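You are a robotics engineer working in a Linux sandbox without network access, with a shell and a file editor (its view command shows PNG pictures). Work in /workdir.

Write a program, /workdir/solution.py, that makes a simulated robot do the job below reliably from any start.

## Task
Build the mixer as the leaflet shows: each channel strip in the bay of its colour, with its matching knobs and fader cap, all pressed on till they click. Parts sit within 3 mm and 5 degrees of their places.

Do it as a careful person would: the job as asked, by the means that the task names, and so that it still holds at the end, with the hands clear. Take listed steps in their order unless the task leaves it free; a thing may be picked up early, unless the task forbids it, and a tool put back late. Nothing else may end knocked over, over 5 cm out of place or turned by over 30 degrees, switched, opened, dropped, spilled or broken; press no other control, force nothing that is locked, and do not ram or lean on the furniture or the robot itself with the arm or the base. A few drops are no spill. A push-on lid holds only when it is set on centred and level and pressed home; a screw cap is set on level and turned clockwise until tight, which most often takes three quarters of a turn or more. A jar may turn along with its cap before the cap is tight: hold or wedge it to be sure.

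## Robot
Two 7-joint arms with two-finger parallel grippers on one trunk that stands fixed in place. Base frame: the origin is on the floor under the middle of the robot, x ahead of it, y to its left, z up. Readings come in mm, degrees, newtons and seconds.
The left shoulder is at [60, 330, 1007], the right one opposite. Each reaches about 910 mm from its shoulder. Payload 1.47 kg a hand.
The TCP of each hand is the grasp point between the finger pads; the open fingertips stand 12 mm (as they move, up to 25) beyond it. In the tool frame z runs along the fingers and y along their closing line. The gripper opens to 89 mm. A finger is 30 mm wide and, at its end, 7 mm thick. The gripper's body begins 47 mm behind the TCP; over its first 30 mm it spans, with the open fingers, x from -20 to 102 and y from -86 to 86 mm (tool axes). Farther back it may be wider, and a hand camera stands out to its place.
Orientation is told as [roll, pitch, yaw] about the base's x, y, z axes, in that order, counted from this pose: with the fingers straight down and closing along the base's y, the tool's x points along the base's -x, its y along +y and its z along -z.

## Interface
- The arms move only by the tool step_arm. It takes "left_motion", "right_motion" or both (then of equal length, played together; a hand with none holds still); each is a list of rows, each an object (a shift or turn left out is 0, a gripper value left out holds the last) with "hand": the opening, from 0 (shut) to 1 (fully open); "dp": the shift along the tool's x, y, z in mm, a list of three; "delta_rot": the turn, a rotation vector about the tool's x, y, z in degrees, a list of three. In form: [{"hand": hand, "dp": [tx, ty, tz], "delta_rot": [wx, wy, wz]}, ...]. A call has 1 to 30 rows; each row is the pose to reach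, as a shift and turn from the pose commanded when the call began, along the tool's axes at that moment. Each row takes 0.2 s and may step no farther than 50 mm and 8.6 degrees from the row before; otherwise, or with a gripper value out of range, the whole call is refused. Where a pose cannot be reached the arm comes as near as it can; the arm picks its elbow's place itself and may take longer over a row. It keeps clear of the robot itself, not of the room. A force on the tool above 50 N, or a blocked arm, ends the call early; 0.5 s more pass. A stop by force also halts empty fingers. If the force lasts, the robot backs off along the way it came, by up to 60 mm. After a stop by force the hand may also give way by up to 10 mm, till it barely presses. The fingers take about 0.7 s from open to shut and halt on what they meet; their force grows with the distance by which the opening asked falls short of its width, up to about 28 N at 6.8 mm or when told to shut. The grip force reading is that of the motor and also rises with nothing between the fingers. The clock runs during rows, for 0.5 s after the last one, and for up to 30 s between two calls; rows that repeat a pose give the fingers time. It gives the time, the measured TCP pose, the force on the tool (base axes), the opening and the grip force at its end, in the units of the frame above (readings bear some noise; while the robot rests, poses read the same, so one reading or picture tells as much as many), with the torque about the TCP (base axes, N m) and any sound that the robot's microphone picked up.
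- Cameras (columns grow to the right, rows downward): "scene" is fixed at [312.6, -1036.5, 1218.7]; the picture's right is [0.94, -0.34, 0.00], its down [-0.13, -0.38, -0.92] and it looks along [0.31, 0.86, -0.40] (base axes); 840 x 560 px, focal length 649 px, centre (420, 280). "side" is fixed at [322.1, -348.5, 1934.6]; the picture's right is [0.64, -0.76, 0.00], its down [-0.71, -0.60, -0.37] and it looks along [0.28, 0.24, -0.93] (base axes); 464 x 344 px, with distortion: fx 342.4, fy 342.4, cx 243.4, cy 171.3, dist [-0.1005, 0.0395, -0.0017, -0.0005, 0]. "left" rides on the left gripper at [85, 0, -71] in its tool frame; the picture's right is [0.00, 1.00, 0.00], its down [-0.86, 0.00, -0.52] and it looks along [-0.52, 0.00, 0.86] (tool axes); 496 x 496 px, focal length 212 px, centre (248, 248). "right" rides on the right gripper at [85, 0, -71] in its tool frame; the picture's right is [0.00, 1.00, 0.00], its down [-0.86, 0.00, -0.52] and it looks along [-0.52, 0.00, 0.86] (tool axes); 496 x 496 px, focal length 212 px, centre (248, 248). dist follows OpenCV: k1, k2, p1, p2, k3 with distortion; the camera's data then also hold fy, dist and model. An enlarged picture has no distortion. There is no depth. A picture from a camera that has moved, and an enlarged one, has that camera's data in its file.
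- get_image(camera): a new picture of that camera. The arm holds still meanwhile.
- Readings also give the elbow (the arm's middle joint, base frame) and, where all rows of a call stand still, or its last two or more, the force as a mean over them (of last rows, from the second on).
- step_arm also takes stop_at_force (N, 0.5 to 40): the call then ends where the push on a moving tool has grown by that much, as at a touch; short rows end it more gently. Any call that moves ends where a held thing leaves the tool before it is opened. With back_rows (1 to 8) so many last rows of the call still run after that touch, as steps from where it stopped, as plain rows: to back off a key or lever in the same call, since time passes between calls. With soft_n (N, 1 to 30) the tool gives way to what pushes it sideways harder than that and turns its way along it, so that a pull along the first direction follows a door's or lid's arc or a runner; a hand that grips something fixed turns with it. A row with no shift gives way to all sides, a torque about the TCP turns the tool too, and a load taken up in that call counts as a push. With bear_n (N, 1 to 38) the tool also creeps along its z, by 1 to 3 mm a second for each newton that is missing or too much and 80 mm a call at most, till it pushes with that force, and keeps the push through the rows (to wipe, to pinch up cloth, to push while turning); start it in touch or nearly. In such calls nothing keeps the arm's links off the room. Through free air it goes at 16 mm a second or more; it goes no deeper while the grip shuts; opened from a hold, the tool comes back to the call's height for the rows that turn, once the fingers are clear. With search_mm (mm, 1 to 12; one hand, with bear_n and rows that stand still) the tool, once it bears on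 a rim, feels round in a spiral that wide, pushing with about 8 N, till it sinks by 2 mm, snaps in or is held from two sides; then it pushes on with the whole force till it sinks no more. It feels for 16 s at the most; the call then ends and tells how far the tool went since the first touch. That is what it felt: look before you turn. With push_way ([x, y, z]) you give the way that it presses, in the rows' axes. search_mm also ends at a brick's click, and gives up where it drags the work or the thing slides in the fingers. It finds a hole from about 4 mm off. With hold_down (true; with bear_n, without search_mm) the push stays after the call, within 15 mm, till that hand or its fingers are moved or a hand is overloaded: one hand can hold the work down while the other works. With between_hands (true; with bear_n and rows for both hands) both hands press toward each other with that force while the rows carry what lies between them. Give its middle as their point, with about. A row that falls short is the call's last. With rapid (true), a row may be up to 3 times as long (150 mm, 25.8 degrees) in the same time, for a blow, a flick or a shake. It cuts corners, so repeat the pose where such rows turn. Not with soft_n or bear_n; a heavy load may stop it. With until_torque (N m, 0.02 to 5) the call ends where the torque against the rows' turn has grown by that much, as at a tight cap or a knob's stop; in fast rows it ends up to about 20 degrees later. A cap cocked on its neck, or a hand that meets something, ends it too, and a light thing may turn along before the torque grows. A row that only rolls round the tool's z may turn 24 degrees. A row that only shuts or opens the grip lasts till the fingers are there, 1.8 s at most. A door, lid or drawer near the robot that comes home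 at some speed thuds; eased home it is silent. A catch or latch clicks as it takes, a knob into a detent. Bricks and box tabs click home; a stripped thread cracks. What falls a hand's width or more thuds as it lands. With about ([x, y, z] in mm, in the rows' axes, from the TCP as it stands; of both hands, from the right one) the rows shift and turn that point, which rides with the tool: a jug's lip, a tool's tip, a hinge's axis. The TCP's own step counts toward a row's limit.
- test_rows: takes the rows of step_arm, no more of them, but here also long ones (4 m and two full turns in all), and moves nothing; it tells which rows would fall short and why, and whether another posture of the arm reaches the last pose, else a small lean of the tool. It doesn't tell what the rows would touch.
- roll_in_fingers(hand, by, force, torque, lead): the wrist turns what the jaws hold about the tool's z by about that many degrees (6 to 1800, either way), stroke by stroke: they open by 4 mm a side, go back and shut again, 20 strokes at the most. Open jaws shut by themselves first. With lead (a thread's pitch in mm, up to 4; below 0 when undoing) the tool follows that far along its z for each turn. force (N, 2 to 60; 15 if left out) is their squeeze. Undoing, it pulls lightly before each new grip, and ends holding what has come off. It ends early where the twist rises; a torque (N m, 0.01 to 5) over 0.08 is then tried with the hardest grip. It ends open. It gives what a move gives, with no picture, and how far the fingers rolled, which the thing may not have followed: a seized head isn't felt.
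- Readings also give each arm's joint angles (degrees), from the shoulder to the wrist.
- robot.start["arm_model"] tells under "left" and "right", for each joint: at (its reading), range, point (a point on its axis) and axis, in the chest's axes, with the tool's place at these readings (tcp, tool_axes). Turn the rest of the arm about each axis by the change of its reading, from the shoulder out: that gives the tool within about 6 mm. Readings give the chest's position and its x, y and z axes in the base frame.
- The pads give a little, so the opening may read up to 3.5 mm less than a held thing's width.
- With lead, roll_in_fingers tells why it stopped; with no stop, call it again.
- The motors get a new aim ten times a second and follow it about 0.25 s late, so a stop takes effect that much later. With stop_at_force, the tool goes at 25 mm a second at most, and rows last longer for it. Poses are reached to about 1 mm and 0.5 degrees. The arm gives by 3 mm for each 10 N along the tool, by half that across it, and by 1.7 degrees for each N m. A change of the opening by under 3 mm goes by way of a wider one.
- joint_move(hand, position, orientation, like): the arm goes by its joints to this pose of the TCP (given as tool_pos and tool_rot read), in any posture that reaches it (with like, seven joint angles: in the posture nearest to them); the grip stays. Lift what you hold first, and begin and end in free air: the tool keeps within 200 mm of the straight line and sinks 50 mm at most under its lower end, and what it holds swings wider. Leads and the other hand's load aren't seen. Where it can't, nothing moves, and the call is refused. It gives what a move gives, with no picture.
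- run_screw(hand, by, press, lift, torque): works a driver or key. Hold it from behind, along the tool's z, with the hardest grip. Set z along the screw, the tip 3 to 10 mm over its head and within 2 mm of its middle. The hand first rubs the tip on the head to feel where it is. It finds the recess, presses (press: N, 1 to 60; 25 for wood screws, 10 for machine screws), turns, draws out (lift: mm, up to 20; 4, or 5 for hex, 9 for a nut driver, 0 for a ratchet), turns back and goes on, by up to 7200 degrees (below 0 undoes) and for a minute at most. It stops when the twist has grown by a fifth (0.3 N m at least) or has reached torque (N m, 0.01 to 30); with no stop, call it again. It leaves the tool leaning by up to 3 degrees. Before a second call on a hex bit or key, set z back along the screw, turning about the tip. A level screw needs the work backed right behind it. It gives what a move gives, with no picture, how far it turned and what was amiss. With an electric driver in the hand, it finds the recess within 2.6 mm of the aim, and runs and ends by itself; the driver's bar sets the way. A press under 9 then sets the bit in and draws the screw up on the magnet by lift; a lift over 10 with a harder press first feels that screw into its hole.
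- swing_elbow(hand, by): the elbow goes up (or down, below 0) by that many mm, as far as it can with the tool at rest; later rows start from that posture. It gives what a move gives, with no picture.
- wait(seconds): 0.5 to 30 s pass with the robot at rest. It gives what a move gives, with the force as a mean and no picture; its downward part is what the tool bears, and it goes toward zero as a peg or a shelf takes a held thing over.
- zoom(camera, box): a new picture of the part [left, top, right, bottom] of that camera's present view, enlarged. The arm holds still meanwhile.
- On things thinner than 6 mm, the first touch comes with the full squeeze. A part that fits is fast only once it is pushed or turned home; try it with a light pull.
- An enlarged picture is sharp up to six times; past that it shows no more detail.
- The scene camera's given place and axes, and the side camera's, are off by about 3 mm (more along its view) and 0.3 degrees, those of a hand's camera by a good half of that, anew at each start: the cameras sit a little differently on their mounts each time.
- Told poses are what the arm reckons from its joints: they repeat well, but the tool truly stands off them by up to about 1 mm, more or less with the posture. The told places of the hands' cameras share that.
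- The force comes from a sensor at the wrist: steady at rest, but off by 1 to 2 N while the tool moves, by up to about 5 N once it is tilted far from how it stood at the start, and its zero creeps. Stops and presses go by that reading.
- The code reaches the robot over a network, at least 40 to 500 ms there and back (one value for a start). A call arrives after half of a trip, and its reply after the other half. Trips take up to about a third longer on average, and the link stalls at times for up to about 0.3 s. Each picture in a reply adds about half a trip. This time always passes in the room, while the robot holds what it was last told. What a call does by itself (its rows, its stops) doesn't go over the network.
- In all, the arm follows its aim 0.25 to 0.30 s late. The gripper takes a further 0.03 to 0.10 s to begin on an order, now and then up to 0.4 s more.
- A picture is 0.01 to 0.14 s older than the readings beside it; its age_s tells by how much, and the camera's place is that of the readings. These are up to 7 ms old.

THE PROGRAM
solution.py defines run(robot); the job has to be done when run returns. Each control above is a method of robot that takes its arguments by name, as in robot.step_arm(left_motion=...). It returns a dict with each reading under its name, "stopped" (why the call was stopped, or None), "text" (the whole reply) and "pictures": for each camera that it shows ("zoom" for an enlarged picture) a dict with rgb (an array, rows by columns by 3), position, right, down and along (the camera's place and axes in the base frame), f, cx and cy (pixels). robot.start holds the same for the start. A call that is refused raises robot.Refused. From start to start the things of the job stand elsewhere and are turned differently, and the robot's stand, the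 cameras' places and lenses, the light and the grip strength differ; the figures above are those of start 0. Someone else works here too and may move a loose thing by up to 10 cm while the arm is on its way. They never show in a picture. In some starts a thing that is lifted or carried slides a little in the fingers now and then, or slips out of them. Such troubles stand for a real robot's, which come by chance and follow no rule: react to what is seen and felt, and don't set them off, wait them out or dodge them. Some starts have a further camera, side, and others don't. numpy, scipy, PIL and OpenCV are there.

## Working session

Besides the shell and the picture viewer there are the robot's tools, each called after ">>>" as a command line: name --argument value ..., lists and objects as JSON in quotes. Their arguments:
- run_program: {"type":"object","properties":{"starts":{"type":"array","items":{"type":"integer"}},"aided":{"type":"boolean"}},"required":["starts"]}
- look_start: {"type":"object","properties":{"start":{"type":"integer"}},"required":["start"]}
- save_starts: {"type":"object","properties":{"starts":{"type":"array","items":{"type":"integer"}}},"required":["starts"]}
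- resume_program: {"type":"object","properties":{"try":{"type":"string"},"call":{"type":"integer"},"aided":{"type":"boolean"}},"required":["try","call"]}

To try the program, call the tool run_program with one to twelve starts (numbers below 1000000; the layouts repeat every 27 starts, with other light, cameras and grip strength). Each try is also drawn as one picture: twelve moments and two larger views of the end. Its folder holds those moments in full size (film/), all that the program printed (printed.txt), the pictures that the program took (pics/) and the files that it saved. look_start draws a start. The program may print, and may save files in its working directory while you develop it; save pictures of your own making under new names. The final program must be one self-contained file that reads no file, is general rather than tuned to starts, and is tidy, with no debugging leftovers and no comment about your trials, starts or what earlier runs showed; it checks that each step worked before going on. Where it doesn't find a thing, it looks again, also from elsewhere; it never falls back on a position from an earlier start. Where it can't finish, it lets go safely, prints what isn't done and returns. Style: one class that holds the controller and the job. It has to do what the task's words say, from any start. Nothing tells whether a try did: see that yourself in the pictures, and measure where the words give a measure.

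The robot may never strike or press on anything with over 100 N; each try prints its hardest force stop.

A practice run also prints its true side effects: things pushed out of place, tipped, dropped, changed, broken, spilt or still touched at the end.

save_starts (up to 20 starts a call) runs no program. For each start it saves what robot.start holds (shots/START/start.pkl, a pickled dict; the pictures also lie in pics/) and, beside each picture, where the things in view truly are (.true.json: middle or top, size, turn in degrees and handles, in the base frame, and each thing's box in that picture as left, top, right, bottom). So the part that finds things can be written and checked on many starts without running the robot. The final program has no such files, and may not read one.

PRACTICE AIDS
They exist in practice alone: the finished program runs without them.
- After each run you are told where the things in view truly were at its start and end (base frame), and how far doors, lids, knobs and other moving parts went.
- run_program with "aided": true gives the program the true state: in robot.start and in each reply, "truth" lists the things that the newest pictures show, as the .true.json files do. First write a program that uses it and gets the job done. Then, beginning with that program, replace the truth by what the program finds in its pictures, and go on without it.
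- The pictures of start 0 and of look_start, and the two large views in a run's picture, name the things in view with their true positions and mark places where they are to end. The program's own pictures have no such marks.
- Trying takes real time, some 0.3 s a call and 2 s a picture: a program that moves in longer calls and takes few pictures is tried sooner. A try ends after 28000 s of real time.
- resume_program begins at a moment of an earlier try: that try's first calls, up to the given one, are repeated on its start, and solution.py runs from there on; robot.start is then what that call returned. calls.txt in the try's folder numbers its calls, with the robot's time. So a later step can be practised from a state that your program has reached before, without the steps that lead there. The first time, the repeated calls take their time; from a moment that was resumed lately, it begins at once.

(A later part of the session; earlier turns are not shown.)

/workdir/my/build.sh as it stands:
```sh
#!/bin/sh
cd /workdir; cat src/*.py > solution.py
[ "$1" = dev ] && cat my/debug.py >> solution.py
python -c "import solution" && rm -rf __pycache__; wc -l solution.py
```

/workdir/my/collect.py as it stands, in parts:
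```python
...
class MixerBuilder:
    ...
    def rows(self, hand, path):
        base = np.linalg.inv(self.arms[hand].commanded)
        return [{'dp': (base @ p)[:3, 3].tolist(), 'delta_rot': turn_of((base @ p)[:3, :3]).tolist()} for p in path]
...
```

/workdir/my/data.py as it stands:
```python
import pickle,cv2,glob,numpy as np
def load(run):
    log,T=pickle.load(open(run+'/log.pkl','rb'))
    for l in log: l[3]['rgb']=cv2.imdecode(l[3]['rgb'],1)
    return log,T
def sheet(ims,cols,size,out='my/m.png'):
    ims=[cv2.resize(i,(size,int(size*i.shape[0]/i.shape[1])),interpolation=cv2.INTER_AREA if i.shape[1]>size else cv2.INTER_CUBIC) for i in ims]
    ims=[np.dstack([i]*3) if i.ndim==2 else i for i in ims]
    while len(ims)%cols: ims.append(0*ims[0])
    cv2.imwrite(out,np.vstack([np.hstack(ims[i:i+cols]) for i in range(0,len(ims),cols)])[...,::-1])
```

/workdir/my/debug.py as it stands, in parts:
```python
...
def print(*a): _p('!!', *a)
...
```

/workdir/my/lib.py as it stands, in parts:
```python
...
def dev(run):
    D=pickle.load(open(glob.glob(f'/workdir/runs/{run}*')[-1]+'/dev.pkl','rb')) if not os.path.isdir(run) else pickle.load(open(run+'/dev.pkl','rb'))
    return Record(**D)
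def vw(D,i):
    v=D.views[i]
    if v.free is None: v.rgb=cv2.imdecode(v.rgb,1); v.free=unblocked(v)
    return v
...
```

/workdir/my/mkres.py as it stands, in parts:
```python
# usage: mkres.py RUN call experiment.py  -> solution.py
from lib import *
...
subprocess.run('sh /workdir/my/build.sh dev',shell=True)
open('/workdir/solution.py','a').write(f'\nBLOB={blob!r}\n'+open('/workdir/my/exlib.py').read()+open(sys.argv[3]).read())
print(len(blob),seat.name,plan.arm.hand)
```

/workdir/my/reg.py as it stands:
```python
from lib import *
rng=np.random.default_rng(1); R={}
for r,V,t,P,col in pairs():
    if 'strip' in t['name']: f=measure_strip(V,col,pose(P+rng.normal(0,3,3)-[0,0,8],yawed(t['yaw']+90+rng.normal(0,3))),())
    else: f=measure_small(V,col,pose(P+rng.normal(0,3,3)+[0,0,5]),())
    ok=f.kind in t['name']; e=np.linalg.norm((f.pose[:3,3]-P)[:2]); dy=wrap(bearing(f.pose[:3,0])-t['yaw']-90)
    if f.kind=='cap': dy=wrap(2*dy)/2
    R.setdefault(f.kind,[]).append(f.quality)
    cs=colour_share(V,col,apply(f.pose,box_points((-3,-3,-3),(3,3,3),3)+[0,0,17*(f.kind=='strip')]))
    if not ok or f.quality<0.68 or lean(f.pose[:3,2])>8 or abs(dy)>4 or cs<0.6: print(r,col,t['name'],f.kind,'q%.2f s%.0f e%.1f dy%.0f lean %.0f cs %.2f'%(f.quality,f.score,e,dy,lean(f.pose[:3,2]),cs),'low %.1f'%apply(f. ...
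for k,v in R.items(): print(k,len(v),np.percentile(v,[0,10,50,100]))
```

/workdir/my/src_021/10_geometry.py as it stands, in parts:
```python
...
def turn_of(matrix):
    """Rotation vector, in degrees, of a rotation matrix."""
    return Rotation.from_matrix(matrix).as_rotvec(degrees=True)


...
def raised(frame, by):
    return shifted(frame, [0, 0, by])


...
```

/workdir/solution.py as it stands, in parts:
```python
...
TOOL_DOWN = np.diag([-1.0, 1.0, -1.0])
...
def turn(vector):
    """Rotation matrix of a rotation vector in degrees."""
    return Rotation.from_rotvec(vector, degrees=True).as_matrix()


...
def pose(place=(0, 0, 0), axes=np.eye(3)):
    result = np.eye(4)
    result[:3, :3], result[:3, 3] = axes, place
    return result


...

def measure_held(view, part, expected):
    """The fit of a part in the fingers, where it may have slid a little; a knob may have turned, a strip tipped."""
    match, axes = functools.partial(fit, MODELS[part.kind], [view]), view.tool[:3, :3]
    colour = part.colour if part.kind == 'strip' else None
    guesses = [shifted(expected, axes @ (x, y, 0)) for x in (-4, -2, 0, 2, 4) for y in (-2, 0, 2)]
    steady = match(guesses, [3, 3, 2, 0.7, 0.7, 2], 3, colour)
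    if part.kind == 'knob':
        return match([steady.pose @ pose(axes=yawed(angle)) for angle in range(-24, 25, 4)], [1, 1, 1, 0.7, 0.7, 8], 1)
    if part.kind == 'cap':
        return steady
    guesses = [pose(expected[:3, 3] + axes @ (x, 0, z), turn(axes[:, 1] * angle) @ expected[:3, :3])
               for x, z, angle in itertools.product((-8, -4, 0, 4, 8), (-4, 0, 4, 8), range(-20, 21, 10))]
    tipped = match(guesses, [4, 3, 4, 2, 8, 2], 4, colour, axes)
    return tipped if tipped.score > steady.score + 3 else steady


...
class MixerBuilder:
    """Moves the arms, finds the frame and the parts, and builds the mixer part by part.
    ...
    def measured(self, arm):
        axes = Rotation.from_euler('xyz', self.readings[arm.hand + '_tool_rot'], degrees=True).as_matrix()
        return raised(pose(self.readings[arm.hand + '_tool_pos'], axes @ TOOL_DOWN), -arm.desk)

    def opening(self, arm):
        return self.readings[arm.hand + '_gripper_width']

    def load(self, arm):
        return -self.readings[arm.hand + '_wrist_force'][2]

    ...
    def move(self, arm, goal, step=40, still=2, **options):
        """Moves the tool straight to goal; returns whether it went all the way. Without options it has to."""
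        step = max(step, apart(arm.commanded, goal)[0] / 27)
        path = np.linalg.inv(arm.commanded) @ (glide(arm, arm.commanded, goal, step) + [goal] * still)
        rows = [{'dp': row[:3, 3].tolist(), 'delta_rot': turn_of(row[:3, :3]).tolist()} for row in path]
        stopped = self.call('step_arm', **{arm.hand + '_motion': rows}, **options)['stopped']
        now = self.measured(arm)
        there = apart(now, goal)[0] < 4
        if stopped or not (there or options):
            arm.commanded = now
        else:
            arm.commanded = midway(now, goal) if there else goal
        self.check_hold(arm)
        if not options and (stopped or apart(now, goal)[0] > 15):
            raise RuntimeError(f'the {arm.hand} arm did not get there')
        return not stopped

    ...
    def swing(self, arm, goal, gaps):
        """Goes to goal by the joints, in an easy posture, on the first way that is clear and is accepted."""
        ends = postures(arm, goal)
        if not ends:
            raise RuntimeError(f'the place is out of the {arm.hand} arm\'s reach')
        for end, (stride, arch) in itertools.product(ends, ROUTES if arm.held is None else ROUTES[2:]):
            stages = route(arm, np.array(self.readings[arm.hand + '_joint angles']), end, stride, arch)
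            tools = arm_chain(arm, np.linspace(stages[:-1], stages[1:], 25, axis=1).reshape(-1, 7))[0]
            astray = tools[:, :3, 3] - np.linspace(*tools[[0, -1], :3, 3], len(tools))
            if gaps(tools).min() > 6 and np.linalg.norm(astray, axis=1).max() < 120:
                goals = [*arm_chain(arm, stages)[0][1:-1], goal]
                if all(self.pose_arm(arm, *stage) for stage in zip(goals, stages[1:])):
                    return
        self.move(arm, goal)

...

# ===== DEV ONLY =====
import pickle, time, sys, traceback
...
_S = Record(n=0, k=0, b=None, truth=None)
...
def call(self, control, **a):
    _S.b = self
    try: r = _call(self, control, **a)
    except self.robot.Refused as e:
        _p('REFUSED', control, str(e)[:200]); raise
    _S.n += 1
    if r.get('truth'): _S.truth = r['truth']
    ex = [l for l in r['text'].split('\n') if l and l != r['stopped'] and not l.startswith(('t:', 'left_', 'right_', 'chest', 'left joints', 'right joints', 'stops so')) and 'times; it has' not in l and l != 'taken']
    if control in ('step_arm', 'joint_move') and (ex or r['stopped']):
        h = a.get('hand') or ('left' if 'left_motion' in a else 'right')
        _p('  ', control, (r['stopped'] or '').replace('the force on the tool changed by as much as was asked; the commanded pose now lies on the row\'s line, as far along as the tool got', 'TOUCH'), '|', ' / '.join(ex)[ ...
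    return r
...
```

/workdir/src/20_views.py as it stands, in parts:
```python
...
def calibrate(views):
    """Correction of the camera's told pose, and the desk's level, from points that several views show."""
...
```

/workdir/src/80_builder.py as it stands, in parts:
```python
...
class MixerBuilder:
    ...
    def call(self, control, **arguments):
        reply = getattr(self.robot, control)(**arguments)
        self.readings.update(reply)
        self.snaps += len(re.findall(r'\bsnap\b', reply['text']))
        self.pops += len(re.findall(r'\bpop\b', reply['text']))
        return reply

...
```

```bash
cd /workdir/my; cat > lint.py <<'E'
import ast,sys,builtins,symtable,re,glob
src=''.join(open(f).read() for f in sorted(glob.glob('/workdir/src/*.py')))
tree=ast.parse(src); top=symtable.symtable(src,'s','exec')
G={s.get_name() for s in top.get_symbols() if s.is_assigned() or s.is_imported() or s.is_namespace()}
used=set()
def walk(t):
    for s in t.get_symbols():
        if s.is_global() and s.is_referenced():
            used.add(s.get_name())
            if s.get_name() not in G and not hasattr(builtins,s.get_name()): print('undefined',s.get_name(),'in',t.get_name())
    for c in t.get_children(): walk(c)
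walk(top)
print('unused globals',G-used)
cls=[n for n in tree.body if isinstance(n,ast.ClassDef)][0]
meth={n.name:n for n in cls.body if isinstance(n,ast.FunctionDef)}
funcs={n.name:n for n in tree.body if isinstance(n,ast.FunctionDef)}
st={n.attr for n in ast.walk(cls) if isinstance(n,ast.Attribute) and isinstance(n.value,ast.Name) and n.value.id=='self' and isinstance(n.ctx,ast.Store)}
ld={n.attr for n in ast.walk(cls) if isinstance(n,ast.Attribute) and isinstance(n.value,ast.Name) and n.value.id=='self' and isinstance(n.ctx,ast.Load)}
print('undefined attrs',ld-st-set(meth)); print('unused',(st|set(meth))-ld)
def chk(call,f,skip):
    if any(isinstance(a,ast.Starred) for a in call.args): return
    n=len(call.args)+sum(k.arg in [a.arg for a in f.args.args] for k in call.keywords); tot=len(f.args.args)-skip; req=tot-len(f.args.defaults)
    if n<req or n>tot: print('arity',f.name,call.lineno)
for n in ast.walk(tree):
    if isinstance(n,ast.Call):
        if isinstance(n.func,ast.Name) and n.func.id in funcs: chk(n,funcs[n.func.id],0)
        if isinstance(n.func,ast.Attribute) and isinstance(n.func.value,ast.Name) and n.func.value.id=='self' and n.func.attr in meth: chk(n,meth[n.func.attr],0 if meth[n.func.attr].decorator_list else 1)
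for f in ast.walk(tree):
    if isinstance(f,ast.FunctionDef):
        names=[n for n in ast.walk(f) if isinstance(n,ast.Name)]
        u={n.id for n in names if isinstance(n.ctx,ast.Store)}|{a.arg for a in f.args.args}
        u-={n.id for n in names if isinstance(n.ctx,ast.Load)}|{'_','self'}
        if u: print('unused locals',f.name,u)
for i,l in enumerate(src.split('\n'),1):
    if len(l)>120: print('long',i,len(l),l[:60])
E
python lint.py
cat > t24.py <<'E'
from lib import *
for run in '326 328 332 333 336 303'.split():
    D=dev('021_start'+run)
    for a in D.arms:
        V=[vw(D,v.id) for v in D.views[:12] if v.hand==a.hand]
        for v in V: v.lens=raised(v.lens,a.desk-760)@np.linalg.inv(a.correction)
        t=time.time(); c,l=calibrate(V); print(run,a.hand,'old %.1f'%(a.desk-760),a.correction[:3,3],'new %.1f'%l,c[:3,3],turn_of(c[:3,:3]),'%.1fs'%(time.time()-t))
E
python t24.py; (timeout 550 python reg.py > reg.out 2>&1 &)
```

```text
unused globals {'run'}
undefined attrs set()
unused {'run', '__init__'}
unused locals blobs {'count'}
long 846 122                 cost = abs(tilt - 30) / 40 + (tilt < 0) + (t
326 left old -0.5 [-1.83  1.79 -0.8 ] new -0.1 [-2.05  1.92 -1.17] [ 0.06 -0.23 -0.12] 0.8s
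326 right old 1.3 [ 0.27 -0.27  4.53] new 0.5 [-0.11 -0.34  5.3 ] [0.09 0.03 0.12] 1.1s
328 left old -2.7 [1.13 1.52 3.29] new -0.5 [0.31 1.39 1.26] [ 0.09 -0.02 -0.26] 0.8s
328 right old 1.3 [-1.59 -1.51 -0.57] new 0.4 [-1.88 -1.48  0.31] [ 0.11  0.23 -0.26] 1.1s
332 left old 2.3 [-1.09  0.96 -1.47] new 0.2 [-0.29  1.12  0.63] [-0.09  0.08 -0.05] 0.7s
332 right old -0.2 [ 1.07 -1.93  4.64] new -0.0 [ 1.14 -1.84  4.5 ] [-0.14  0.07  0.14] 1.2s
333 left old 1.1 [-1.33 -0.84  1.92] new 0.1 [-0.93 -0.82  2.97] [ 0.    0.14 -0.14] 0.6s
333 right old 2.2 [ 1.35 -2.78 -2.27] new 0.6 [ 0.79 -2.86 -0.63] [ 0.07 -0.18 -0.07] 1.1s
336 left old 0.2 [ 1.56  1.01 -0.25] new 0.0 [1.68 1.05 0.02] [ 0.   0.1 -0.1] 0.7s
336 right old -0.9 [-0.63  0.79  2.75] new -0.2 [-0.36  0.78  2.14] [-0.17  0.22 -0.07] 1.1s
303 left old -1.4 [ 0.05 -0.92  2.1 ] new -0.2 [-0.37 -0.88  0.91] [-0.05 -0.02  0.  ] 0.7s
303 right old -0.9 [ 2.43 -0.3  -0.02] new -0.4 [ 2.62 -0.26 -0.56] [0.05 0.03 0.07] 1.2s
```

```bash
cd /workdir/my; cat > mock.py <<'E'
"""flow smoke test: ideal kinematics, blank pictures, fits return the guess"""
import sys,os,pickle,numpy as np
os.makedirs('/tmp/mock',exist_ok=True); os.chdir('/tmp/mock')
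src=open('/workdir/solution.py').read()
a=src.index('# ===== DEV ONLY'); exec(compile(src[:a],'solution.py','exec'))
rng=np.random.default_rng(int(sys.argv[1]) if len(sys.argv)>1 else 0)
def fit(model, views, guesses, spread, reach, colour=None, axes=np.eye(3), blockers=()):
    g=np.array(guesses).reshape(-1,4,4); p=g[len(g)//2].copy(); p[:3,3]=g[:,:3,3].mean(0)
    if sys._getframe(1).f_code.co_name=='measure_held' and len(g)>50: return Record(pose=p,quality=.5,score=0)
    return Record(pose=p,quality=0.9,score=30)
exec(compile('\n'*src[:a].count('\n')+src[a:],'solution.py','exec'))
D=Record(**pickle.load(open('/workdir/runs/021_start336/dev.pkl','rb')))
class R:
    class Refused(Exception): pass
    def __init__(s):
        s.start=pickle.load(open('/workdir/shots/%d/start.pkl'%(336%27),'rb')); s.r=dict(s.start); s.n=0
    def rep(s,text='',stopped=None):
        s.r['t']+=1.8; return dict(s.r,text=text,stopped=stopped)
    def tool(s,h): return pose(s.r[h+'_tool_pos'],Rotation.from_euler('xyz',s.r[h+'_tool_rot'],degrees=True).as_matrix()@TOOL_DOWN)
    def put(s,h,T): s.r[h+'_tool_pos']=T[:3,3].tolist(); s.r[h+'_tool_rot']=Rotation.from_matrix(T[:3,:3]@TOOL_DOWN).as_euler('xyz',degrees=True).tolist()
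    def step_arm(s,**k):
        h='left' if 'left_motion' in k else 'right'; rows=k[h+'_motion']; assert len(rows)<=30,len(rows); l=rows[-1]; arm=[a for a in _S.b.arms if a.hand==h][0]
        names=[];f=sys._getframe()
        while f: names.append(f.f_code.co_name); f=f.f_back
        if 'hand' in l:
            s.r[h+'_gripper_width']=l['hand']*88.8
            if l['hand']==0 and 'pick_up' in names:
                f=sys._getframe()
                while f.f_code.co_name!='pick_up': f=f.f_back
                s.r[h+'_gripper_width']=f.f_locals['grip'].width-1
            return s.rep()
        T=raised(arm.commanded,arm.desk)@pose(l['dp'],turn(l['delta_rot'])); text=''; st=None
        if 'press' in names:
            f=sys._getframe()
            while f.f_code.co_name!='press': f=f.f_back
            T=raised(f.f_locals['home'],arm.desk+1); st='touch'
            if rng.random()<0.7: text='heard: snap'+(', pop' if rng.random()<0.1 else '')
        if 'bear_n' in k and rng.random()<0.6: text='heard: snap'
        s.put(h,T); return s.rep(text,st)
    def joint_move(s,hand,position,orientation,like):
        s.r[hand+'_tool_pos'],s.r[hand+'_tool_rot'],s.r[hand+'_joint angles']=position,orientation,like; return s.rep()
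    def pic(s,h):
        arm=[a for a in _S.b.arms if a.hand==h][0]; L=s.tool(h)@arm.mount
        return dict(rgb=np.full((496,496,3),128,np.uint8),position=L[:3,3],right=L[:3,0],down=L[:3,1],along=L[:3,2],f=212,cx=248,cy=248)
    def get_image(s,camera): return dict(s.rep(),pictures={camera:s.pic(camera)})
    def zoom(s,camera,box): assert min(box)>=0 and max(box)<=496,box; return dict(s.rep(),pictures={'zoom':s.pic(camera)})
def take_stock(self):
    _S.b=self; self.frame,self.seats,self.loose,_,_=pickle.loads(D.plans[0][1]); self.clutter=D.clutter.astype(np.float32); self.area=D.area
MixerBuilder.take_stock=take_stock
def review(self,part): part.sure=True
MixerBuilder.review=review
run(R())
E
time python mock.py 0; grep -E '!!|END|Error|File' /tmp/mock/log.txt | head -30; grep -c . /tmp/mock/log.txt; cat reg.out
```

```text
OK clicks 23-3
[515] !! The mixer is built.
[515] END OK clicks 23-3 t 926.9999999999918 pics 56
165
real	0m30.703s
user	0m30.154s
sys	0m1.300s
```

```bash
cd /workdir; cp -r src my/src_023; sh my/build.sh dev
```

```text
1651 solution.py
```

>>> run_program --starts '[424,410,412,426,407,413,428,431,408,419,415,417]'

```text
start 424: the program ran to its end; ended at 1180 s after 790 calls; force stops 0; side effects: none; picture: runs/023_start424/film.png
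truly, at the start (base frame, mm): channel strip middle [661.0, 191.0, 793.0], turned -91.0 degrees; mixer knob middle [611.0, -157.0, 768.0], turned -89.0 degrees; mixer knob middle [598.0, -385.0, 768.0], turned 92.0 degrees; fader cap middle [615.0, -37.0, 766.0], turned 167.0 degrees; channel strip middle [705.0, 462.0, 779.0], turned -86.0 degrees; mixer knob middle [899.0, -494.0, 768.0], turned 82.0 degrees; mixer knob middle [856.0, -493.0, 768.0], turned -111.0 degrees; fader cap middle [599.0, -338.0, 767.0], turned 177.0 degrees; channel strip middle [660.0, 128.0, 793.0], turned -91.0 degrees; mixer knob middle [756.0, -199.0, 768.0], turned -48.0 degrees; mixer knob middle [665.0, -343.0, 776.0], turned 134.0 degrees; fader cap middle [661.0, -557.0, 766.0], turned -157.0 degrees; channel strip middle [664.0, 317.0, 793.0], turned -91.0 degrees; mixer knob middle [769.0, -533.0, 768.0], turned -168.0 degrees; mixer knob middle [650.0, -75.0, 768.0], turned 180.0 degrees; fader cap middle [565.0, -360.0, 766.0], turned -152.0 degrees
truly, at the end (base frame, mm): channel strip middle [790.0, 34.0, 793.0], turned -90.0 degrees; mixer knob middle [848.0, 34.0, 815.0], turned -88.0 degrees; mixer knob middle [811.0, 34.0, 815.0], turned -112.0 degrees; fader cap middle [750.0, 34.0, 815.0], turned -90.0 degrees; channel strip middle [790.0, -8.0, 793.0], turned -90.0 degrees; mixer knob middle [811.0, -8.0, 815.0], turned -90.0 degrees; mixer knob middle [848.0, -8.0, 815.0], turned -90.0 degrees; fader cap middle [750.0, -8.0, 815.0], turned -91.0 degrees; channel strip middle [790.0, -50.0, 793.0], turned -90.0 degrees; mixer knob middle [811.0, -50.0, 815.0], turned -90.0 degrees; mixer knob middle [848.0, -50.0, 815.0], turned -87.0 degrees; fader cap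 middle [750.0, -50.0, 814.0], turned -90.0 degrees; channel strip middle [790.0, -92.0, 793.0], turned -90.0 degrees; mixer knob middle [848.0, -92.0, 815.0], turned -90.0 degrees; mixer knob middle [811.0, -92.0, 815.0], turned -88.0 degrees; fader cap middle [750.0, -92.0, 815.0], turned -90.0 degrees
OK clicks 24-4

start 410: the program ran to its end; ended at 1295 s after 757 calls; force stops 0; side effects: none; picture: runs/023_start410/film.png
truly, at the start (base frame, mm): channel strip middle [642.0, 212.0, 793.0], turned -90.0 degrees; mixer knob middle [529.0, -290.0, 768.0], turned 162.0 degrees; mixer knob middle [608.0, -437.0, 776.0], turned 161.0 degrees; fader cap middle [875.0, -475.0, 766.0], turned -59.0 degrees; channel strip middle [657.0, 453.0, 789.0], turned 88.0 degrees; mixer knob middle [635.0, -517.0, 768.0], turned -56.0 degrees; mixer knob middle [723.0, -528.0, 768.0], turned 163.0 degrees; fader cap middle [829.0, -473.0, 766.0], turned -153.0 degrees; channel strip middle [748.0, 137.0, 792.0], turned -104.0 degrees; mixer knob middle [596.0, -294.0, 776.0], turned 73.0 degrees; mixer knob middle [574.0, -564.0, 768.0], turned -122.0 degrees; fader cap middle [505.0, -372.0, 766.0], turned -1.0 degrees; channel strip middle [642.0, 338.0, 793.0], turned -90.0 degrees; mixer knob middle [537.0, -465.0, 768.0], turned 83.0 degrees; mixer knob middle [539.0, -136.0, 768.0], turned 167.0 degrees; fader cap middle [572.0, -46.0, 766.0], turned 116.0 degrees
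truly, at the end (base frame, mm): channel strip middle [740.0, 34.0, 793.0], turned -90.0 degrees; mixer knob middle [761.0, 34.0, 815.0], turned -90.0 degrees; mixer knob middle [798.0, 34.0, 815.0], turned -90.0 degrees; fader cap middle [700.0, 34.0, 815.0], turned -90.0 degrees; channel strip middle [740.0, -8.0, 793.0], turned -90.0 degrees; mixer knob middle [761.0, -8.0, 815.0], turned -88.0 degrees; mixer knob middle [798.0, -8.0, 815.0], turned -90.0 degrees; fader cap middle [700.0, -8.0, 815.0], turned -90.0 degrees; channel strip middle [740.0, -50.0, 793.0], turned -90.0 degrees; mixer knob middle [761.0, -50.0, 815.0], turned -89.0 degrees; mixer knob middle [798.0, -50.0, 815.0], turned -92.0 degrees; fader cap middle [700.0, -50.0, 815.0], turned 90.0 degrees; channel strip middle [740.0, -92.0, 793.0], turned -90.0 degrees; mixer knob middle [761.0, -92.0, 815.0], turned -91.0 degrees; mixer knob middle [798.0, -92.0, 815.0], turned -90.0 degrees; fader cap middle [700.0, -92.0, 815.0], turned 90.0 degrees
OK clicks 24-4

start 412: the program ran to its end; ended at 1155 s after 746 calls; force stops 0; side effects: none; picture: runs/023_start412/film.png
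truly, at the start (base frame, mm): channel strip middle [790.0, 175.0, 793.0], turned -85.0 degrees; mixer knob middle [628.0, -164.0, 768.0], turned 9.0 degrees; mixer knob middle [644.0, -112.0, 768.0], turned -95.0 degrees; fader cap middle [701.0, -476.0, 774.0], turned -75.0 degrees; channel strip middle [630.0, 461.0, 790.0], turned -126.0 degrees; mixer knob middle [760.0, -223.0, 768.0], turned -93.0 degrees; mixer knob middle [591.0, -377.0, 768.0], turned -97.0 degrees; fader cap middle [652.0, -216.0, 766.0], turned 99.0 degrees; channel strip middle [627.0, 12.0, 785.0], turned -162.0 degrees; mixer knob middle [722.0, -206.0, 768.0], turned 14.0 degrees; mixer knob middle [590.0, -104.0, 768.0], turned -103.0 degrees; fader cap middle [590.0, -463.0, 767.0], turned -22.0 degrees; channel strip middle [692.0, 338.0, 793.0], turned -90.0 degrees; mixer knob middle [579.0, -275.0, 768.0], turned 168.0 degrees; mixer knob middle [689.0, -539.0, 768.0], turned 14.0 degrees; fader cap middle [793.0, -294.0, 766.0], turned 61.0 degrees
truly, at the end (base frame, mm): channel strip middle [790.0, 34.0, 793.0], turned -90.0 degrees; mixer knob middle [811.0, 34.0, 815.0], turned -97.0 degrees; mixer knob middle [848.0, 34.0, 815.0], turned -90.0 degrees; fader cap middle [750.0, 34.0, 815.0], turned -90.0 degrees; channel strip middle [790.0, -8.0, 793.0], turned -90.0 degrees; mixer knob middle [848.0, -8.0, 815.0], turned -86.0 degrees; mixer knob middle [811.0, -8.0, 815.0], turned -90.0 degrees; fader cap middle [750.0, -8.0, 815.0], turned 90.0 degrees; channel strip middle [790.0, -50.0, 793.0], turned -90.0 degrees; mixer knob middle [811.0, -50.0, 815.0], turned -89.0 degrees; mixer knob middle [848.0, -50.0, 815.0], turned -90.0 degrees; fader cap middle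 [750.0, -50.0, 815.0], turned -90.0 degrees; channel strip middle [790.0, -92.0, 793.0], turned -90.0 degrees; mixer knob middle [848.0, -92.0, 815.0], turned -93.0 degrees; mixer knob middle [811.0, -92.0, 815.0], turned -92.0 degrees; fader cap middle [750.0, -92.0, 815.0], turned 90.0 degrees
OK clicks 22-2

start 426: the program ran to its end; ended at 1656 s after 856 calls; force stops 0; side effects: none; picture: runs/023_start426/film.png
truly, at the start (base frame, mm): channel strip middle [690.0, 566.0, 785.0], turned 107.0 degrees; mixer knob middle [582.0, -279.0, 768.0], turned 66.0 degrees; mixer knob middle [739.0, -321.0, 776.0], turned -64.0 degrees; fader cap middle [658.0, -479.0, 766.0], turned 118.0 degrees; channel strip middle [692.0, 451.0, 793.0], turned -90.0 degrees; mixer knob middle [650.0, -215.0, 776.0], turned 28.0 degrees; mixer knob middle [579.0, -364.0, 768.0], turned 35.0 degrees; fader cap middle [587.0, -109.0, 766.0], turned -66.0 degrees; channel strip middle [692.0, 199.0, 793.0], turned -90.0 degrees; mixer knob middle [584.0, -324.0, 768.0], turned -90.0 degrees; mixer knob middle [809.0, -147.0, 768.0], turned -95.0 degrees; fader cap middle [641.0, -298.0, 774.0], turned 82.0 degrees; channel strip middle [737.0, 328.0, 793.0], turned 52.0 degrees; mixer knob middle [759.0, -155.0, 768.0], turned 96.0 degrees; mixer knob middle [922.0, -409.0, 768.0], turned 169.0 degrees; fader cap middle [588.0, -449.0, 766.0], turned -69.0 degrees
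truly, at the end (base frame, mm): channel strip middle [790.0, 84.0, 793.0], turned -90.0 degrees; mixer knob middle [848.0, 84.0, 815.0], turned -90.0 degrees; mixer knob middle [811.0, 84.0, 815.0], turned -89.0 degrees; fader cap middle [750.0, 84.0, 815.0], turned 90.0 degrees; channel strip middle [790.0, 42.0, 793.0], turned -90.0 degrees; mixer knob middle [848.0, 42.0, 815.0], turned -91.0 degrees; mixer knob middle [811.0, 42.0, 815.0], turned -90.0 degrees; fader cap middle [750.0, 42.0, 815.0], turned -90.0 degrees; channel strip middle [790.0, 0.0, 793.0], turned -90.0 degrees; mixer knob middle [848.0, 0.0, 815.0], turned -91.0 degrees; mixer knob middle [811.0, 0.0, 815.0], turned -90.0 degrees; fader cap middle [750.0, 0.0, 815.0], turned 89.0 degrees; channel strip middle [790.0, -42.0, 793.0], turned -90.0 degrees; mixer knob middle [848.0, -42.0, 815.0], turned -91.0 degrees; mixer knob middle [811.0, -42.0, 815.0], turned -89.0 degrees; fader cap middle [750.0, -42.0, 815.0], turned -90.0 degrees
OK clicks 26-6

start 407: the program ran to its end; ended at 1375 s after 864 calls; force stops 0; side effects: none; picture: runs/023_start407/film.png
truly, at the start (base frame, mm): channel strip middle [638.0, 152.0, 793.0], turned -92.0 degrees; mixer knob middle [768.0, -501.0, 768.0], turned 148.0 degrees; mixer knob middle [616.0, -575.0, 768.0], turned -170.0 degrees; fader cap middle [735.0, -347.0, 771.0], turned 39.0 degrees; channel strip middle [645.0, 371.0, 793.0], turned -109.0 degrees; mixer knob middle [572.0, -590.0, 768.0], turned -117.0 degrees; mixer knob middle [726.0, -587.0, 768.0], turned 72.0 degrees; fader cap middle [514.0, -496.0, 766.0], turned -169.0 degrees; channel strip middle [636.0, 89.0, 793.0], turned -92.0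 degrees; mixer knob middle [558.0, -476.0, 776.0], turned -163.0 degrees; mixer knob middle [727.0, -281.0, 768.0], turned -54.0 degrees; fader cap middle [602.0, -234.0, 766.0], turned 159.0 degrees; channel strip middle [681.0, 276.0, 793.0], turned -95.0 degrees; mixer knob middle [865.0, -518.0, 768.0], turned -173.0 degrees; mixer knob middle [538.0, -166.0, 768.0], turned -145.0 degrees; fader cap middle [606.0, -19.0, 766.0], turned -156.0 degrees
truly, at the end (base frame, mm): channel strip middle [740.0, -16.0, 793.0], turned -90.0 degrees; mixer knob middle [798.0, -16.0, 815.0], turned -91.0 degrees; mixer knob middle [761.0, -16.0, 815.0], turned -90.0 degrees; fader cap middle [700.0, -16.0, 815.0], turned 90.0 degrees; channel strip middle [740.0, -58.0, 793.0], turned -90.0 degrees; mixer knob middle [798.0, -58.0, 815.0], turned -91.0 degrees; mixer knob middle [761.0, -58.0, 815.0], turned -90.0 degrees; fader cap middle [700.0, -58.0, 815.0], turned -91.0 degrees; channel strip middle [740.0, -100.0, 793.0], turned -90.0 degrees; mixer knob middle [798.0, -100.0, 815.0], turned -88.0 degrees; mixer knob middle [761.0, -100.0, 815.0], turned -86.0 degrees; fader cap middle [700.0, -100.0, 815.0], turned 90.0 degrees; channel strip middle [740.0, -142.0, 793.0], turned -90.0 degrees; mixer knob middle [761.0, -142.0, 815.0], turned -111.0 degrees; mixer knob middle [798.0, -142.0, 815.0], turned -90.0 degrees; fader cap middle [700.0, -142.0, 815.0], turned -90.0 degrees
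OK clicks 22-2

start 413: the program ran to its end; ended at 1372 s after 839 calls; force stops 0; side effects: none; picture: runs/023_start413/film.png
truly, at the start (base frame, mm): channel strip middle [689.0, 202.0, 793.0], turned -93.0 degrees; mixer knob middle [584.0, -492.0, 768.0], turned 108.0 degrees; mixer knob middle [679.0, -594.0, 768.0], turned -94.0 degrees; fader cap middle [768.0, -511.0, 771.0], turned -18.0 degrees; channel strip middle [689.0, 511.0, 785.0], turned 69.0 degrees; mixer knob middle [607.0, -205.0, 768.0], turned 19.0 degrees; mixer knob middle [806.0, -486.0, 768.0], turned 82.0 degrees; fader cap middle [717.0, -263.0, 774.0], turned -39.0 degrees; channel strip middle [631.0, 135.0, 793.0], turned 94.0 degrees; mixer knob middle [649.0, -523.0, 768.0], turned 133.0 degrees; mixer knob middle [575.0, -401.0, 768.0], turned 122.0 degrees; fader cap middle [584.0, -359.0, 766.0], turned 133.0 degrees; channel strip middle [696.0, 328.0, 793.0], turned -93.0 degrees; mixer knob middle [687.0, -203.0, 768.0], turned 37.0 degrees; mixer knob middle [588.0, -237.0, 768.0], turned -125.0 degrees; fader cap middle [608.0, -62.0, 766.0], turned 72.0 degrees
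truly, at the end (base frame, mm): channel strip middle [790.0, 34.0, 793.0], turned -90.0 degrees; mixer knob middle [811.0, 34.0, 815.0], turned -89.0 degrees; mixer knob middle [848.0, 34.0, 815.0], turned -89.0 degrees; fader cap middle [750.0, 34.0, 815.0], turned 90.0 degrees; channel strip middle [790.0, -8.0, 793.0], turned -90.0 degrees; mixer knob middle [848.0, -8.0, 815.0], turned -91.0 degrees; mixer knob middle [811.0, -8.0, 815.0], turned -90.0 degrees; fader cap middle [750.0, -8.0, 815.0], turned -91.0 degrees; channel strip middle [790.0, -50.0, 793.0], turned -90.0 degrees; mixer knob middle [848.0, -50.0, 815.0], turned -89.0 degrees; mixer knob middle [811.0, -50.0, 815.0], turned -88.0 degrees; fader cap middle [750.0, -50.0, 815.0], turned 90.0 degrees; channel strip middle [790.0, -92.0, 793.0], turned -90.0 degrees; mixer knob middle [848.0, -92.0, 815.0], turned -91.0 degrees; mixer knob middle [811.0, -92.0, 815.0], turned -90.0 degrees; fader cap middle [750.0, -92.0, 815.0], turned 90.0 degrees
OK clicks 24-4

start 428: the program ran to its end; ended at 1376 s after 861 calls; force stops 0; side effects: none; picture: runs/023_start428/film.png
truly, at the start (base frame, mm): channel strip middle [673.0, 212.0, 793.0], turned -88.0 degrees; mixer knob middle [791.0, -287.0, 768.0], turned 8.0 degrees; mixer knob middle [564.0, -331.0, 768.0], turned 65.0 degrees; fader cap middle [622.0, -436.0, 774.0], turned 1.0 degrees; channel strip middle [710.0, 485.0, 785.0], turned 64.0 degrees; mixer knob middle [586.0, -196.0, 768.0], turned 81.0 degrees; mixer knob middle [730.0, -292.0, 776.0], turned 54.0 degrees; fader cap middle [786.0, -446.0, 771.0], turned 98.0 degrees; channel strip middle [614.0, 3.0, 785.0], turned -166.0 degrees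; mixer knob middle [747.0, -212.0, 768.0], turned -49.0 degrees; mixer knob middle [797.0, -501.0, 768.0], turned -94.0 degrees; fader cap middle [637.0, -114.0, 766.0], turned -64.0 degrees; channel strip middle [584.0, 395.0, 793.0], turned 10.0 degrees; mixer knob middle [693.0, -540.0, 768.0], turned -12.0 degrees; mixer knob middle [683.0, -603.0, 768.0], turned -101.0 degrees; fader cap middle [693.0, -351.0, 774.0], turned -76.0 degrees
truly, at the end (base frame, mm): channel strip middle [790.0, 34.0, 793.0], turned -90.0 degrees; mixer knob middle [811.0, 34.0, 815.0], turned -88.0 degrees; mixer knob middle [848.0, 34.0, 815.0], turned -90.0 degrees; fader cap middle [750.0, 34.0, 815.0], turned 90.0 degrees; channel strip middle [790.0, -8.0, 793.0], turned -90.0 degrees; mixer knob middle [811.0, -8.0, 815.0], turned -88.0 degrees; mixer knob middle [848.0, -8.0, 815.0], turned -92.0 degrees; fader cap middle [750.0, -8.0, 815.0], turned 89.0 degrees; channel strip middle [790.0, -50.0, 793.0], turned -90.0 degrees; mixer knob middle [848.0, -50.0, 815.0], turned -91.0 degrees; mixer knob middle [811.0, -50.0, 815.0], turned -90.0 degrees; fader cap middle [750.0, -50.0, 814.0], turned -90.0 degrees; channel strip middle [790.0, -92.0, 793.0], turned -90.0 degrees; mixer knob middle [811.0, -92.0, 815.0], turned -88.0 degrees; mixer knob middle [848.0, -92.0, 815.0], turned -92.0 degrees; fader cap middle [750.0, -92.0, 815.0], turned -90.0 degrees
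OK clicks 25-5

start 431: the program ran to its end; ended at 1531 s after 896 calls; force stops 0; side effects: none; picture: runs/023_start431/film.png
truly, at the start (base frame, mm): channel strip middle [620.0, 207.0, 793.0], turned -96.0 degrees; mixer knob middle [611.0, -66.0, 768.0], turned 23.0 degrees; mixer knob middle [619.0, -257.0, 776.0], turned -21.0 degrees; fader cap middle [552.0, -42.0, 766.0], turned 149.0 degrees; channel strip middle [706.0, 432.0, 792.0], turned -52.0 degrees; mixer knob middle [547.0, -449.0, 768.0], turned -79.0 degrees; mixer knob middle [537.0, -357.0, 768.0], turned -177.0 degrees; fader cap middle [585.0, -233.0, 771.0], turned 175.0 degrees; channel strip middle [613.0, 144.0, 793.0], turned -96.0 degrees; mixer knob middle [731.0, -227.0, 768.0], turned -3.0 degrees; mixer knob middle [772.0, -323.0, 768.0], turned -165.0 degrees; fader cap middle [666.0, -592.0, 766.0], turned -96.0 degrees; channel strip middle [634.0, 332.0, 793.0], turned -96.0 degrees; mixer knob middle [629.0, -381.0, 776.0], turned 101.0 degrees; mixer knob middle [711.0, -523.0, 768.0], turned -21.0 degrees; fader cap middle [541.0, -160.0, 766.0], turned 19.0 degrees
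truly, at the end (base frame, mm): channel strip middle [740.0, 34.0, 793.0], turned -90.0 degrees; mixer knob middle [798.0, 34.0, 815.0], turned -90.0 degrees; fader cap middle [700.0, 34.0, 815.0], turned 89.0 degrees; channel strip middle [740.0, -8.0, 793.0], turned -90.0 degrees; mixer knob middle [761.0, -8.0, 815.0], turned -85.0 degrees; mixer knob middle [798.0, -8.0, 815.0], turned -109.0 degrees; fader cap middle [700.0, -8.0, 815.0], turned 90.0 degrees; channel strip middle [740.0, -50.0, 793.0], turned -90.0 degrees; mixer knob middle [798.0, -50.0, 815.0], turned -91.0 degrees; fader cap middle [700.0, -50.0, 814.0], turned -91.0 degrees; channel strip middle [740.0, -92.0, 793.0], turned -90.0 degrees; mixer knob middle [761.0, -92.0, 815.0], turned -91.0 degrees; mixer knob middle [798.0, -92.0, 815.0], turned -91.0 degrees; fader cap middle [700.0, -92.0, 815.0], turned -90.0 degrees; channel strip middle [740.0, -134.0, 793.0], turned -90.0 degrees; mixer knob middle [798.0, -134.0, 815.0], turned -88.0 degrees
OK clicks 23-3

start 408: the program ran to its end; ended at 1062 s after 695 calls; force stops 0; side effects: none; picture: runs/023_start408/film.png
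truly, at the start (base frame, mm): channel strip middle [638.0, 196.0, 793.0], turned -88.0 degrees; mixer knob middle [568.0, -150.0, 768.0], turned -109.0 degrees; mixer knob middle [579.0, -437.0, 776.0], turned -82.0 degrees; fader cap middle [518.0, -531.0, 766.0], turned 1.0 degrees; channel strip middle [689.0, 462.0, 790.0], turned 17.0 degrees; mixer knob middle [752.0, -323.0, 768.0], turned -90.0 degrees; mixer knob middle [762.0, -202.0, 768.0], turned 86.0 degrees; fader cap middle [653.0, -480.0, 774.0], turned -105.0 degrees; channel strip middle [569.0, 71.0, 791.0], turned 25.0 degrees; mixer knob middle [618.0, -191.0, 768.0], turned 128.0 degrees; mixer knob middle [743.0, -406.0, 768.0], turned -115.0 degrees; fader cap middle [697.0, -251.0, 774.0], turned 153.0 degrees; channel strip middle [634.0, 322.0, 793.0], turned -88.0 degrees; mixer knob middle [704.0, -302.0, 776.0], turned -84.0 degrees; mixer knob middle [562.0, -48.0, 768.0], turned 70.0 degrees; fader cap middle [659.0, -325.0, 774.0], turned 140.0 degrees
truly, at the end (base frame, mm): channel strip middle [740.0, 34.0, 793.0], turned -90.0 degrees; mixer knob middle [798.0, 34.0, 815.0], turned -89.0 degrees; mixer knob middle [761.0, 34.0, 815.0], turned -89.0 degrees; fader cap middle [700.0, 34.0, 815.0], turned 89.0 degrees; channel strip middle [740.0, -8.0, 793.0], turned -90.0 degrees; mixer knob middle [798.0, -8.0, 815.0], turned -88.0 degrees; mixer knob middle [761.0, -8.0, 815.0], turned -90.0 degrees; fader cap middle [700.0, -8.0, 815.0], turned -90.0 degrees; channel strip middle [740.0, -50.0, 793.0], turned -90.0 degrees; mixer knob middle [761.0, -50.0, 815.0], turned -89.0 degrees; mixer knob middle [798.0, -50.0, 815.0], turned -90.0 degrees; fader cap middle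 [700.0, -50.0, 815.0], turned 91.0 degrees; channel strip middle [740.0, -92.0, 793.0], turned -90.0 degrees; mixer knob middle [798.0, -92.0, 815.0], turned -91.0 degrees; mixer knob middle [761.0, -92.0, 815.0], turned -91.0 degrees; fader cap middle [700.0, -92.0, 815.0], turned 89.0 degrees
OK clicks 22-2

start 419: the program ran to its end; ended at 1114 s after 710 calls; force stops 0; side effects: none; picture: runs/023_start419/film.png
truly, at the start (base frame, mm): channel strip middle [617.0, 201.0, 793.0], turned -91.0 degrees; mixer knob middle [521.0, -282.0, 768.0], turned -5.0 degrees; mixer knob middle [703.0, -583.0, 768.0], turned 80.0 degrees; fader cap middle [602.0, -78.0, 766.0], turned -162.0 degrees; channel strip middle [624.0, 476.0, 789.0], turned 1.0 degrees; mixer knob middle [536.0, -336.0, 768.0], turned 22.0 degrees; mixer knob middle [686.0, -226.0, 768.0], turned 122.0 degrees; fader cap middle [552.0, -388.0, 773.0], turned -130.0 degrees; channel strip middle [616.0, 138.0, 793.0], turned -91.0 degrees; mixer knob middle [741.0, -224.0, 768.0], turned 68.0 degrees; mixer knob middle [715.0, -371.0, 776.0], turned -77.0 degrees; fader cap middle [749.0, -324.0, 766.0], turned -168.0 degrees; channel strip middle [618.0, 327.0, 793.0], turned -91.0 degrees; mixer knob middle [674.0, -317.0, 776.0], turned -110.0 degrees; mixer knob middle [623.0, -474.0, 776.0], turned -66.0 degrees; fader cap middle [548.0, -6.0, 766.0], turned 65.0 degrees
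truly, at the end (base frame, mm): channel strip middle [740.0, 34.0, 793.0], turned -90.0 degrees; mixer knob middle [798.0, 34.0, 815.0], turned -90.0 degrees; mixer knob middle [761.0, 34.0, 815.0], turned -89.0 degrees; fader cap middle [700.0, 34.0, 815.0], turned -90.0 degrees; channel strip middle [740.0, -8.0, 793.0], turned -90.0 degrees; mixer knob middle [798.0, -8.0, 815.0], turned -89.0 degrees; mixer knob middle [761.0, -8.0, 815.0], turned -90.0 degrees; fader cap middle [700.0, -8.0, 815.0], turned -90.0 degrees; channel strip middle [740.0, -50.0, 793.0], turned -90.0 degrees; mixer knob middle [761.0, -50.0, 815.0], turned -90.0 degrees; mixer knob middle [798.0, -50.0, 815.0], turned -90.0 degrees; fader cap middle [700.0, -50.0, 815.0], turned -90.0 degrees; channel strip middle [740.0, -92.0, 793.0], turned -90.0 degrees; mixer knob middle [761.0, -92.0, 815.0], turned -89.0 degrees; mixer knob middle [798.0, -92.0, 815.0], turned -90.0 degrees; fader cap middle [700.0, -92.0, 815.0], turned 89.0 degrees
OK clicks 24-4

start 415: the program ran to its end; ended at 1030 s after 657 calls; force stops 0; side effects: none; picture: runs/023_start415/film.png
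truly, at the start (base frame, mm): channel strip middle [629.0, 230.0, 793.0], turned -92.0 degrees; mixer knob middle [532.0, -501.0, 768.0], turned 11.0 degrees; mixer knob middle [552.0, 7.0, 768.0], turned -32.0 degrees; fader cap middle [699.0, -579.0, 766.0], turned 5.0 degrees; channel strip middle [611.0, 499.0, 789.0], turned -48.0 degrees; mixer knob middle [595.0, 27.0, 768.0], turned -165.0 degrees; mixer knob middle [840.0, -484.0, 768.0], turned -14.0 degrees; fader cap middle [696.0, -222.0, 766.0], turned 63.0 degrees; channel strip middle [699.0, 146.0, 793.0], turned -93.0 degrees; mixer knob middle [595.0, -181.0, 768.0], turned 174.0 degrees; mixer knob middle [678.0, -320.0, 776.0], turned -152.0 degrees; fader cap middle [610.0, -530.0, 766.0], turned -110.0 degrees; channel strip middle [633.0, 356.0, 793.0], turned -92.0 degrees; mixer knob middle [671.0, -536.0, 768.0], turned -153.0 degrees; mixer knob middle [704.0, -418.0, 776.0], turned -146.0 degrees; fader cap middle [754.0, -485.0, 766.0], turned -83.0 degrees
truly, at the end (base frame, mm): channel strip middle [740.0, 34.0, 793.0], turned -90.0 degrees; mixer knob middle [761.0, 34.0, 815.0], turned -88.0 degrees; mixer knob middle [798.0, 34.0, 815.0], turned -89.0 degrees; fader cap middle [700.0, 34.0, 815.0], turned 89.0 degrees; channel strip middle [740.0, -8.0, 793.0], turned -90.0 degrees; mixer knob middle [798.0, -8.0, 815.0], turned -91.0 degrees; mixer knob middle [761.0, -8.0, 815.0], turned -89.0 degrees; fader cap middle [700.0, -8.0, 815.0], turned 90.0 degrees; channel strip middle [740.0, -50.0, 793.0], turned -90.0 degrees; mixer knob middle [761.0, -50.0, 815.0], turned -94.0 degrees; mixer knob middle [798.0, -50.0, 815.0], turned -90.0 degrees; fader cap middle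 [700.0, -50.0, 814.0], turned -90.0 degrees; channel strip middle [740.0, -92.0, 793.0], turned -90.0 degrees; mixer knob middle [761.0, -92.0, 815.0], turned -90.0 degrees; mixer knob middle [798.0, -92.0, 815.0], turned -90.0 degrees; fader cap middle [700.0, -92.0, 815.0], turned -90.0 degrees
OK clicks 23-3

start 417: the program ran to its end; ended at 1146 s after 742 calls; force stops 0; side effects: none; picture: runs/023_start417/film.png
truly, at the start (base frame, mm): channel strip middle [621.0, 176.0, 793.0], turned -98.0 degrees; mixer knob middle [725.0, -577.0, 768.0], turned -66.0 degrees; mixer knob middle [657.0, -354.0, 776.0], turned -72.0 degrees; fader cap middle [583.0, -490.0, 774.0], turned 32.0 degrees; channel strip middle [696.0, 384.0, 793.0], turned -85.0 degrees; mixer knob middle [535.0, -268.0, 768.0], turned -107.0 degrees; mixer knob middle [545.0, -554.0, 768.0], turned -62.0 degrees; fader cap middle [759.0, -508.0, 766.0], turned 173.0 degrees; channel strip middle [612.0, 114.0, 793.0], turned -98.0 degrees; mixer knob middle [641.0, -591.0, 768.0], turned -85.0 degrees; mixer knob middle [596.0, -248.0, 768.0], turned 154.0 degrees; fader cap middle [574.0, 24.0, 766.0], turned -131.0 degrees; channel strip middle [638.0, 301.0, 793.0], turned -98.0 degrees; mixer knob middle [611.0, -634.0, 768.0], turned 87.0 degrees; mixer knob middle [713.0, -272.0, 768.0], turned 37.0 degrees; fader cap middle [519.0, -516.0, 766.0], turned 52.0 degrees
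truly, at the end (base frame, mm): channel strip middle [740.0, -16.0, 793.0], turned -90.0 degrees; mixer knob middle [761.0, -16.0, 815.0], turned -90.0 degrees; mixer knob middle [798.0, -16.0, 815.0], turned -90.0 degrees; fader cap middle [700.0, -16.0, 815.0], turned 90.0 degrees; channel strip middle [740.0, -58.0, 793.0], turned -90.0 degrees; mixer knob middle [798.0, -58.0, 815.0], turned -90.0 degrees; mixer knob middle [761.0, -58.0, 815.0], turned -90.0 degrees; fader cap middle [700.0, -58.0, 814.0], turned -89.0 degrees; channel strip middle [740.0, -100.0, 793.0], turned -90.0 degrees; mixer knob middle [798.0, -100.0, 815.0], turned -89.0 degrees; mixer knob middle [761.0, -100.0, 815.0], turned -88.0 degrees; fader cap middle [700.0, -100.0, 815.0], turned -90.0 degrees; channel strip middle [740.0, -142.0, 793.0], turned -90.0 degrees; mixer knob middle [761.0, -142.0, 815.0], turned -89.0 degrees; mixer knob middle [798.0, -142.0, 815.0], turned -92.0 degrees; fader cap middle [700.0, -142.0, 815.0], turned 91.0 degrees
OK clicks 21-1
```

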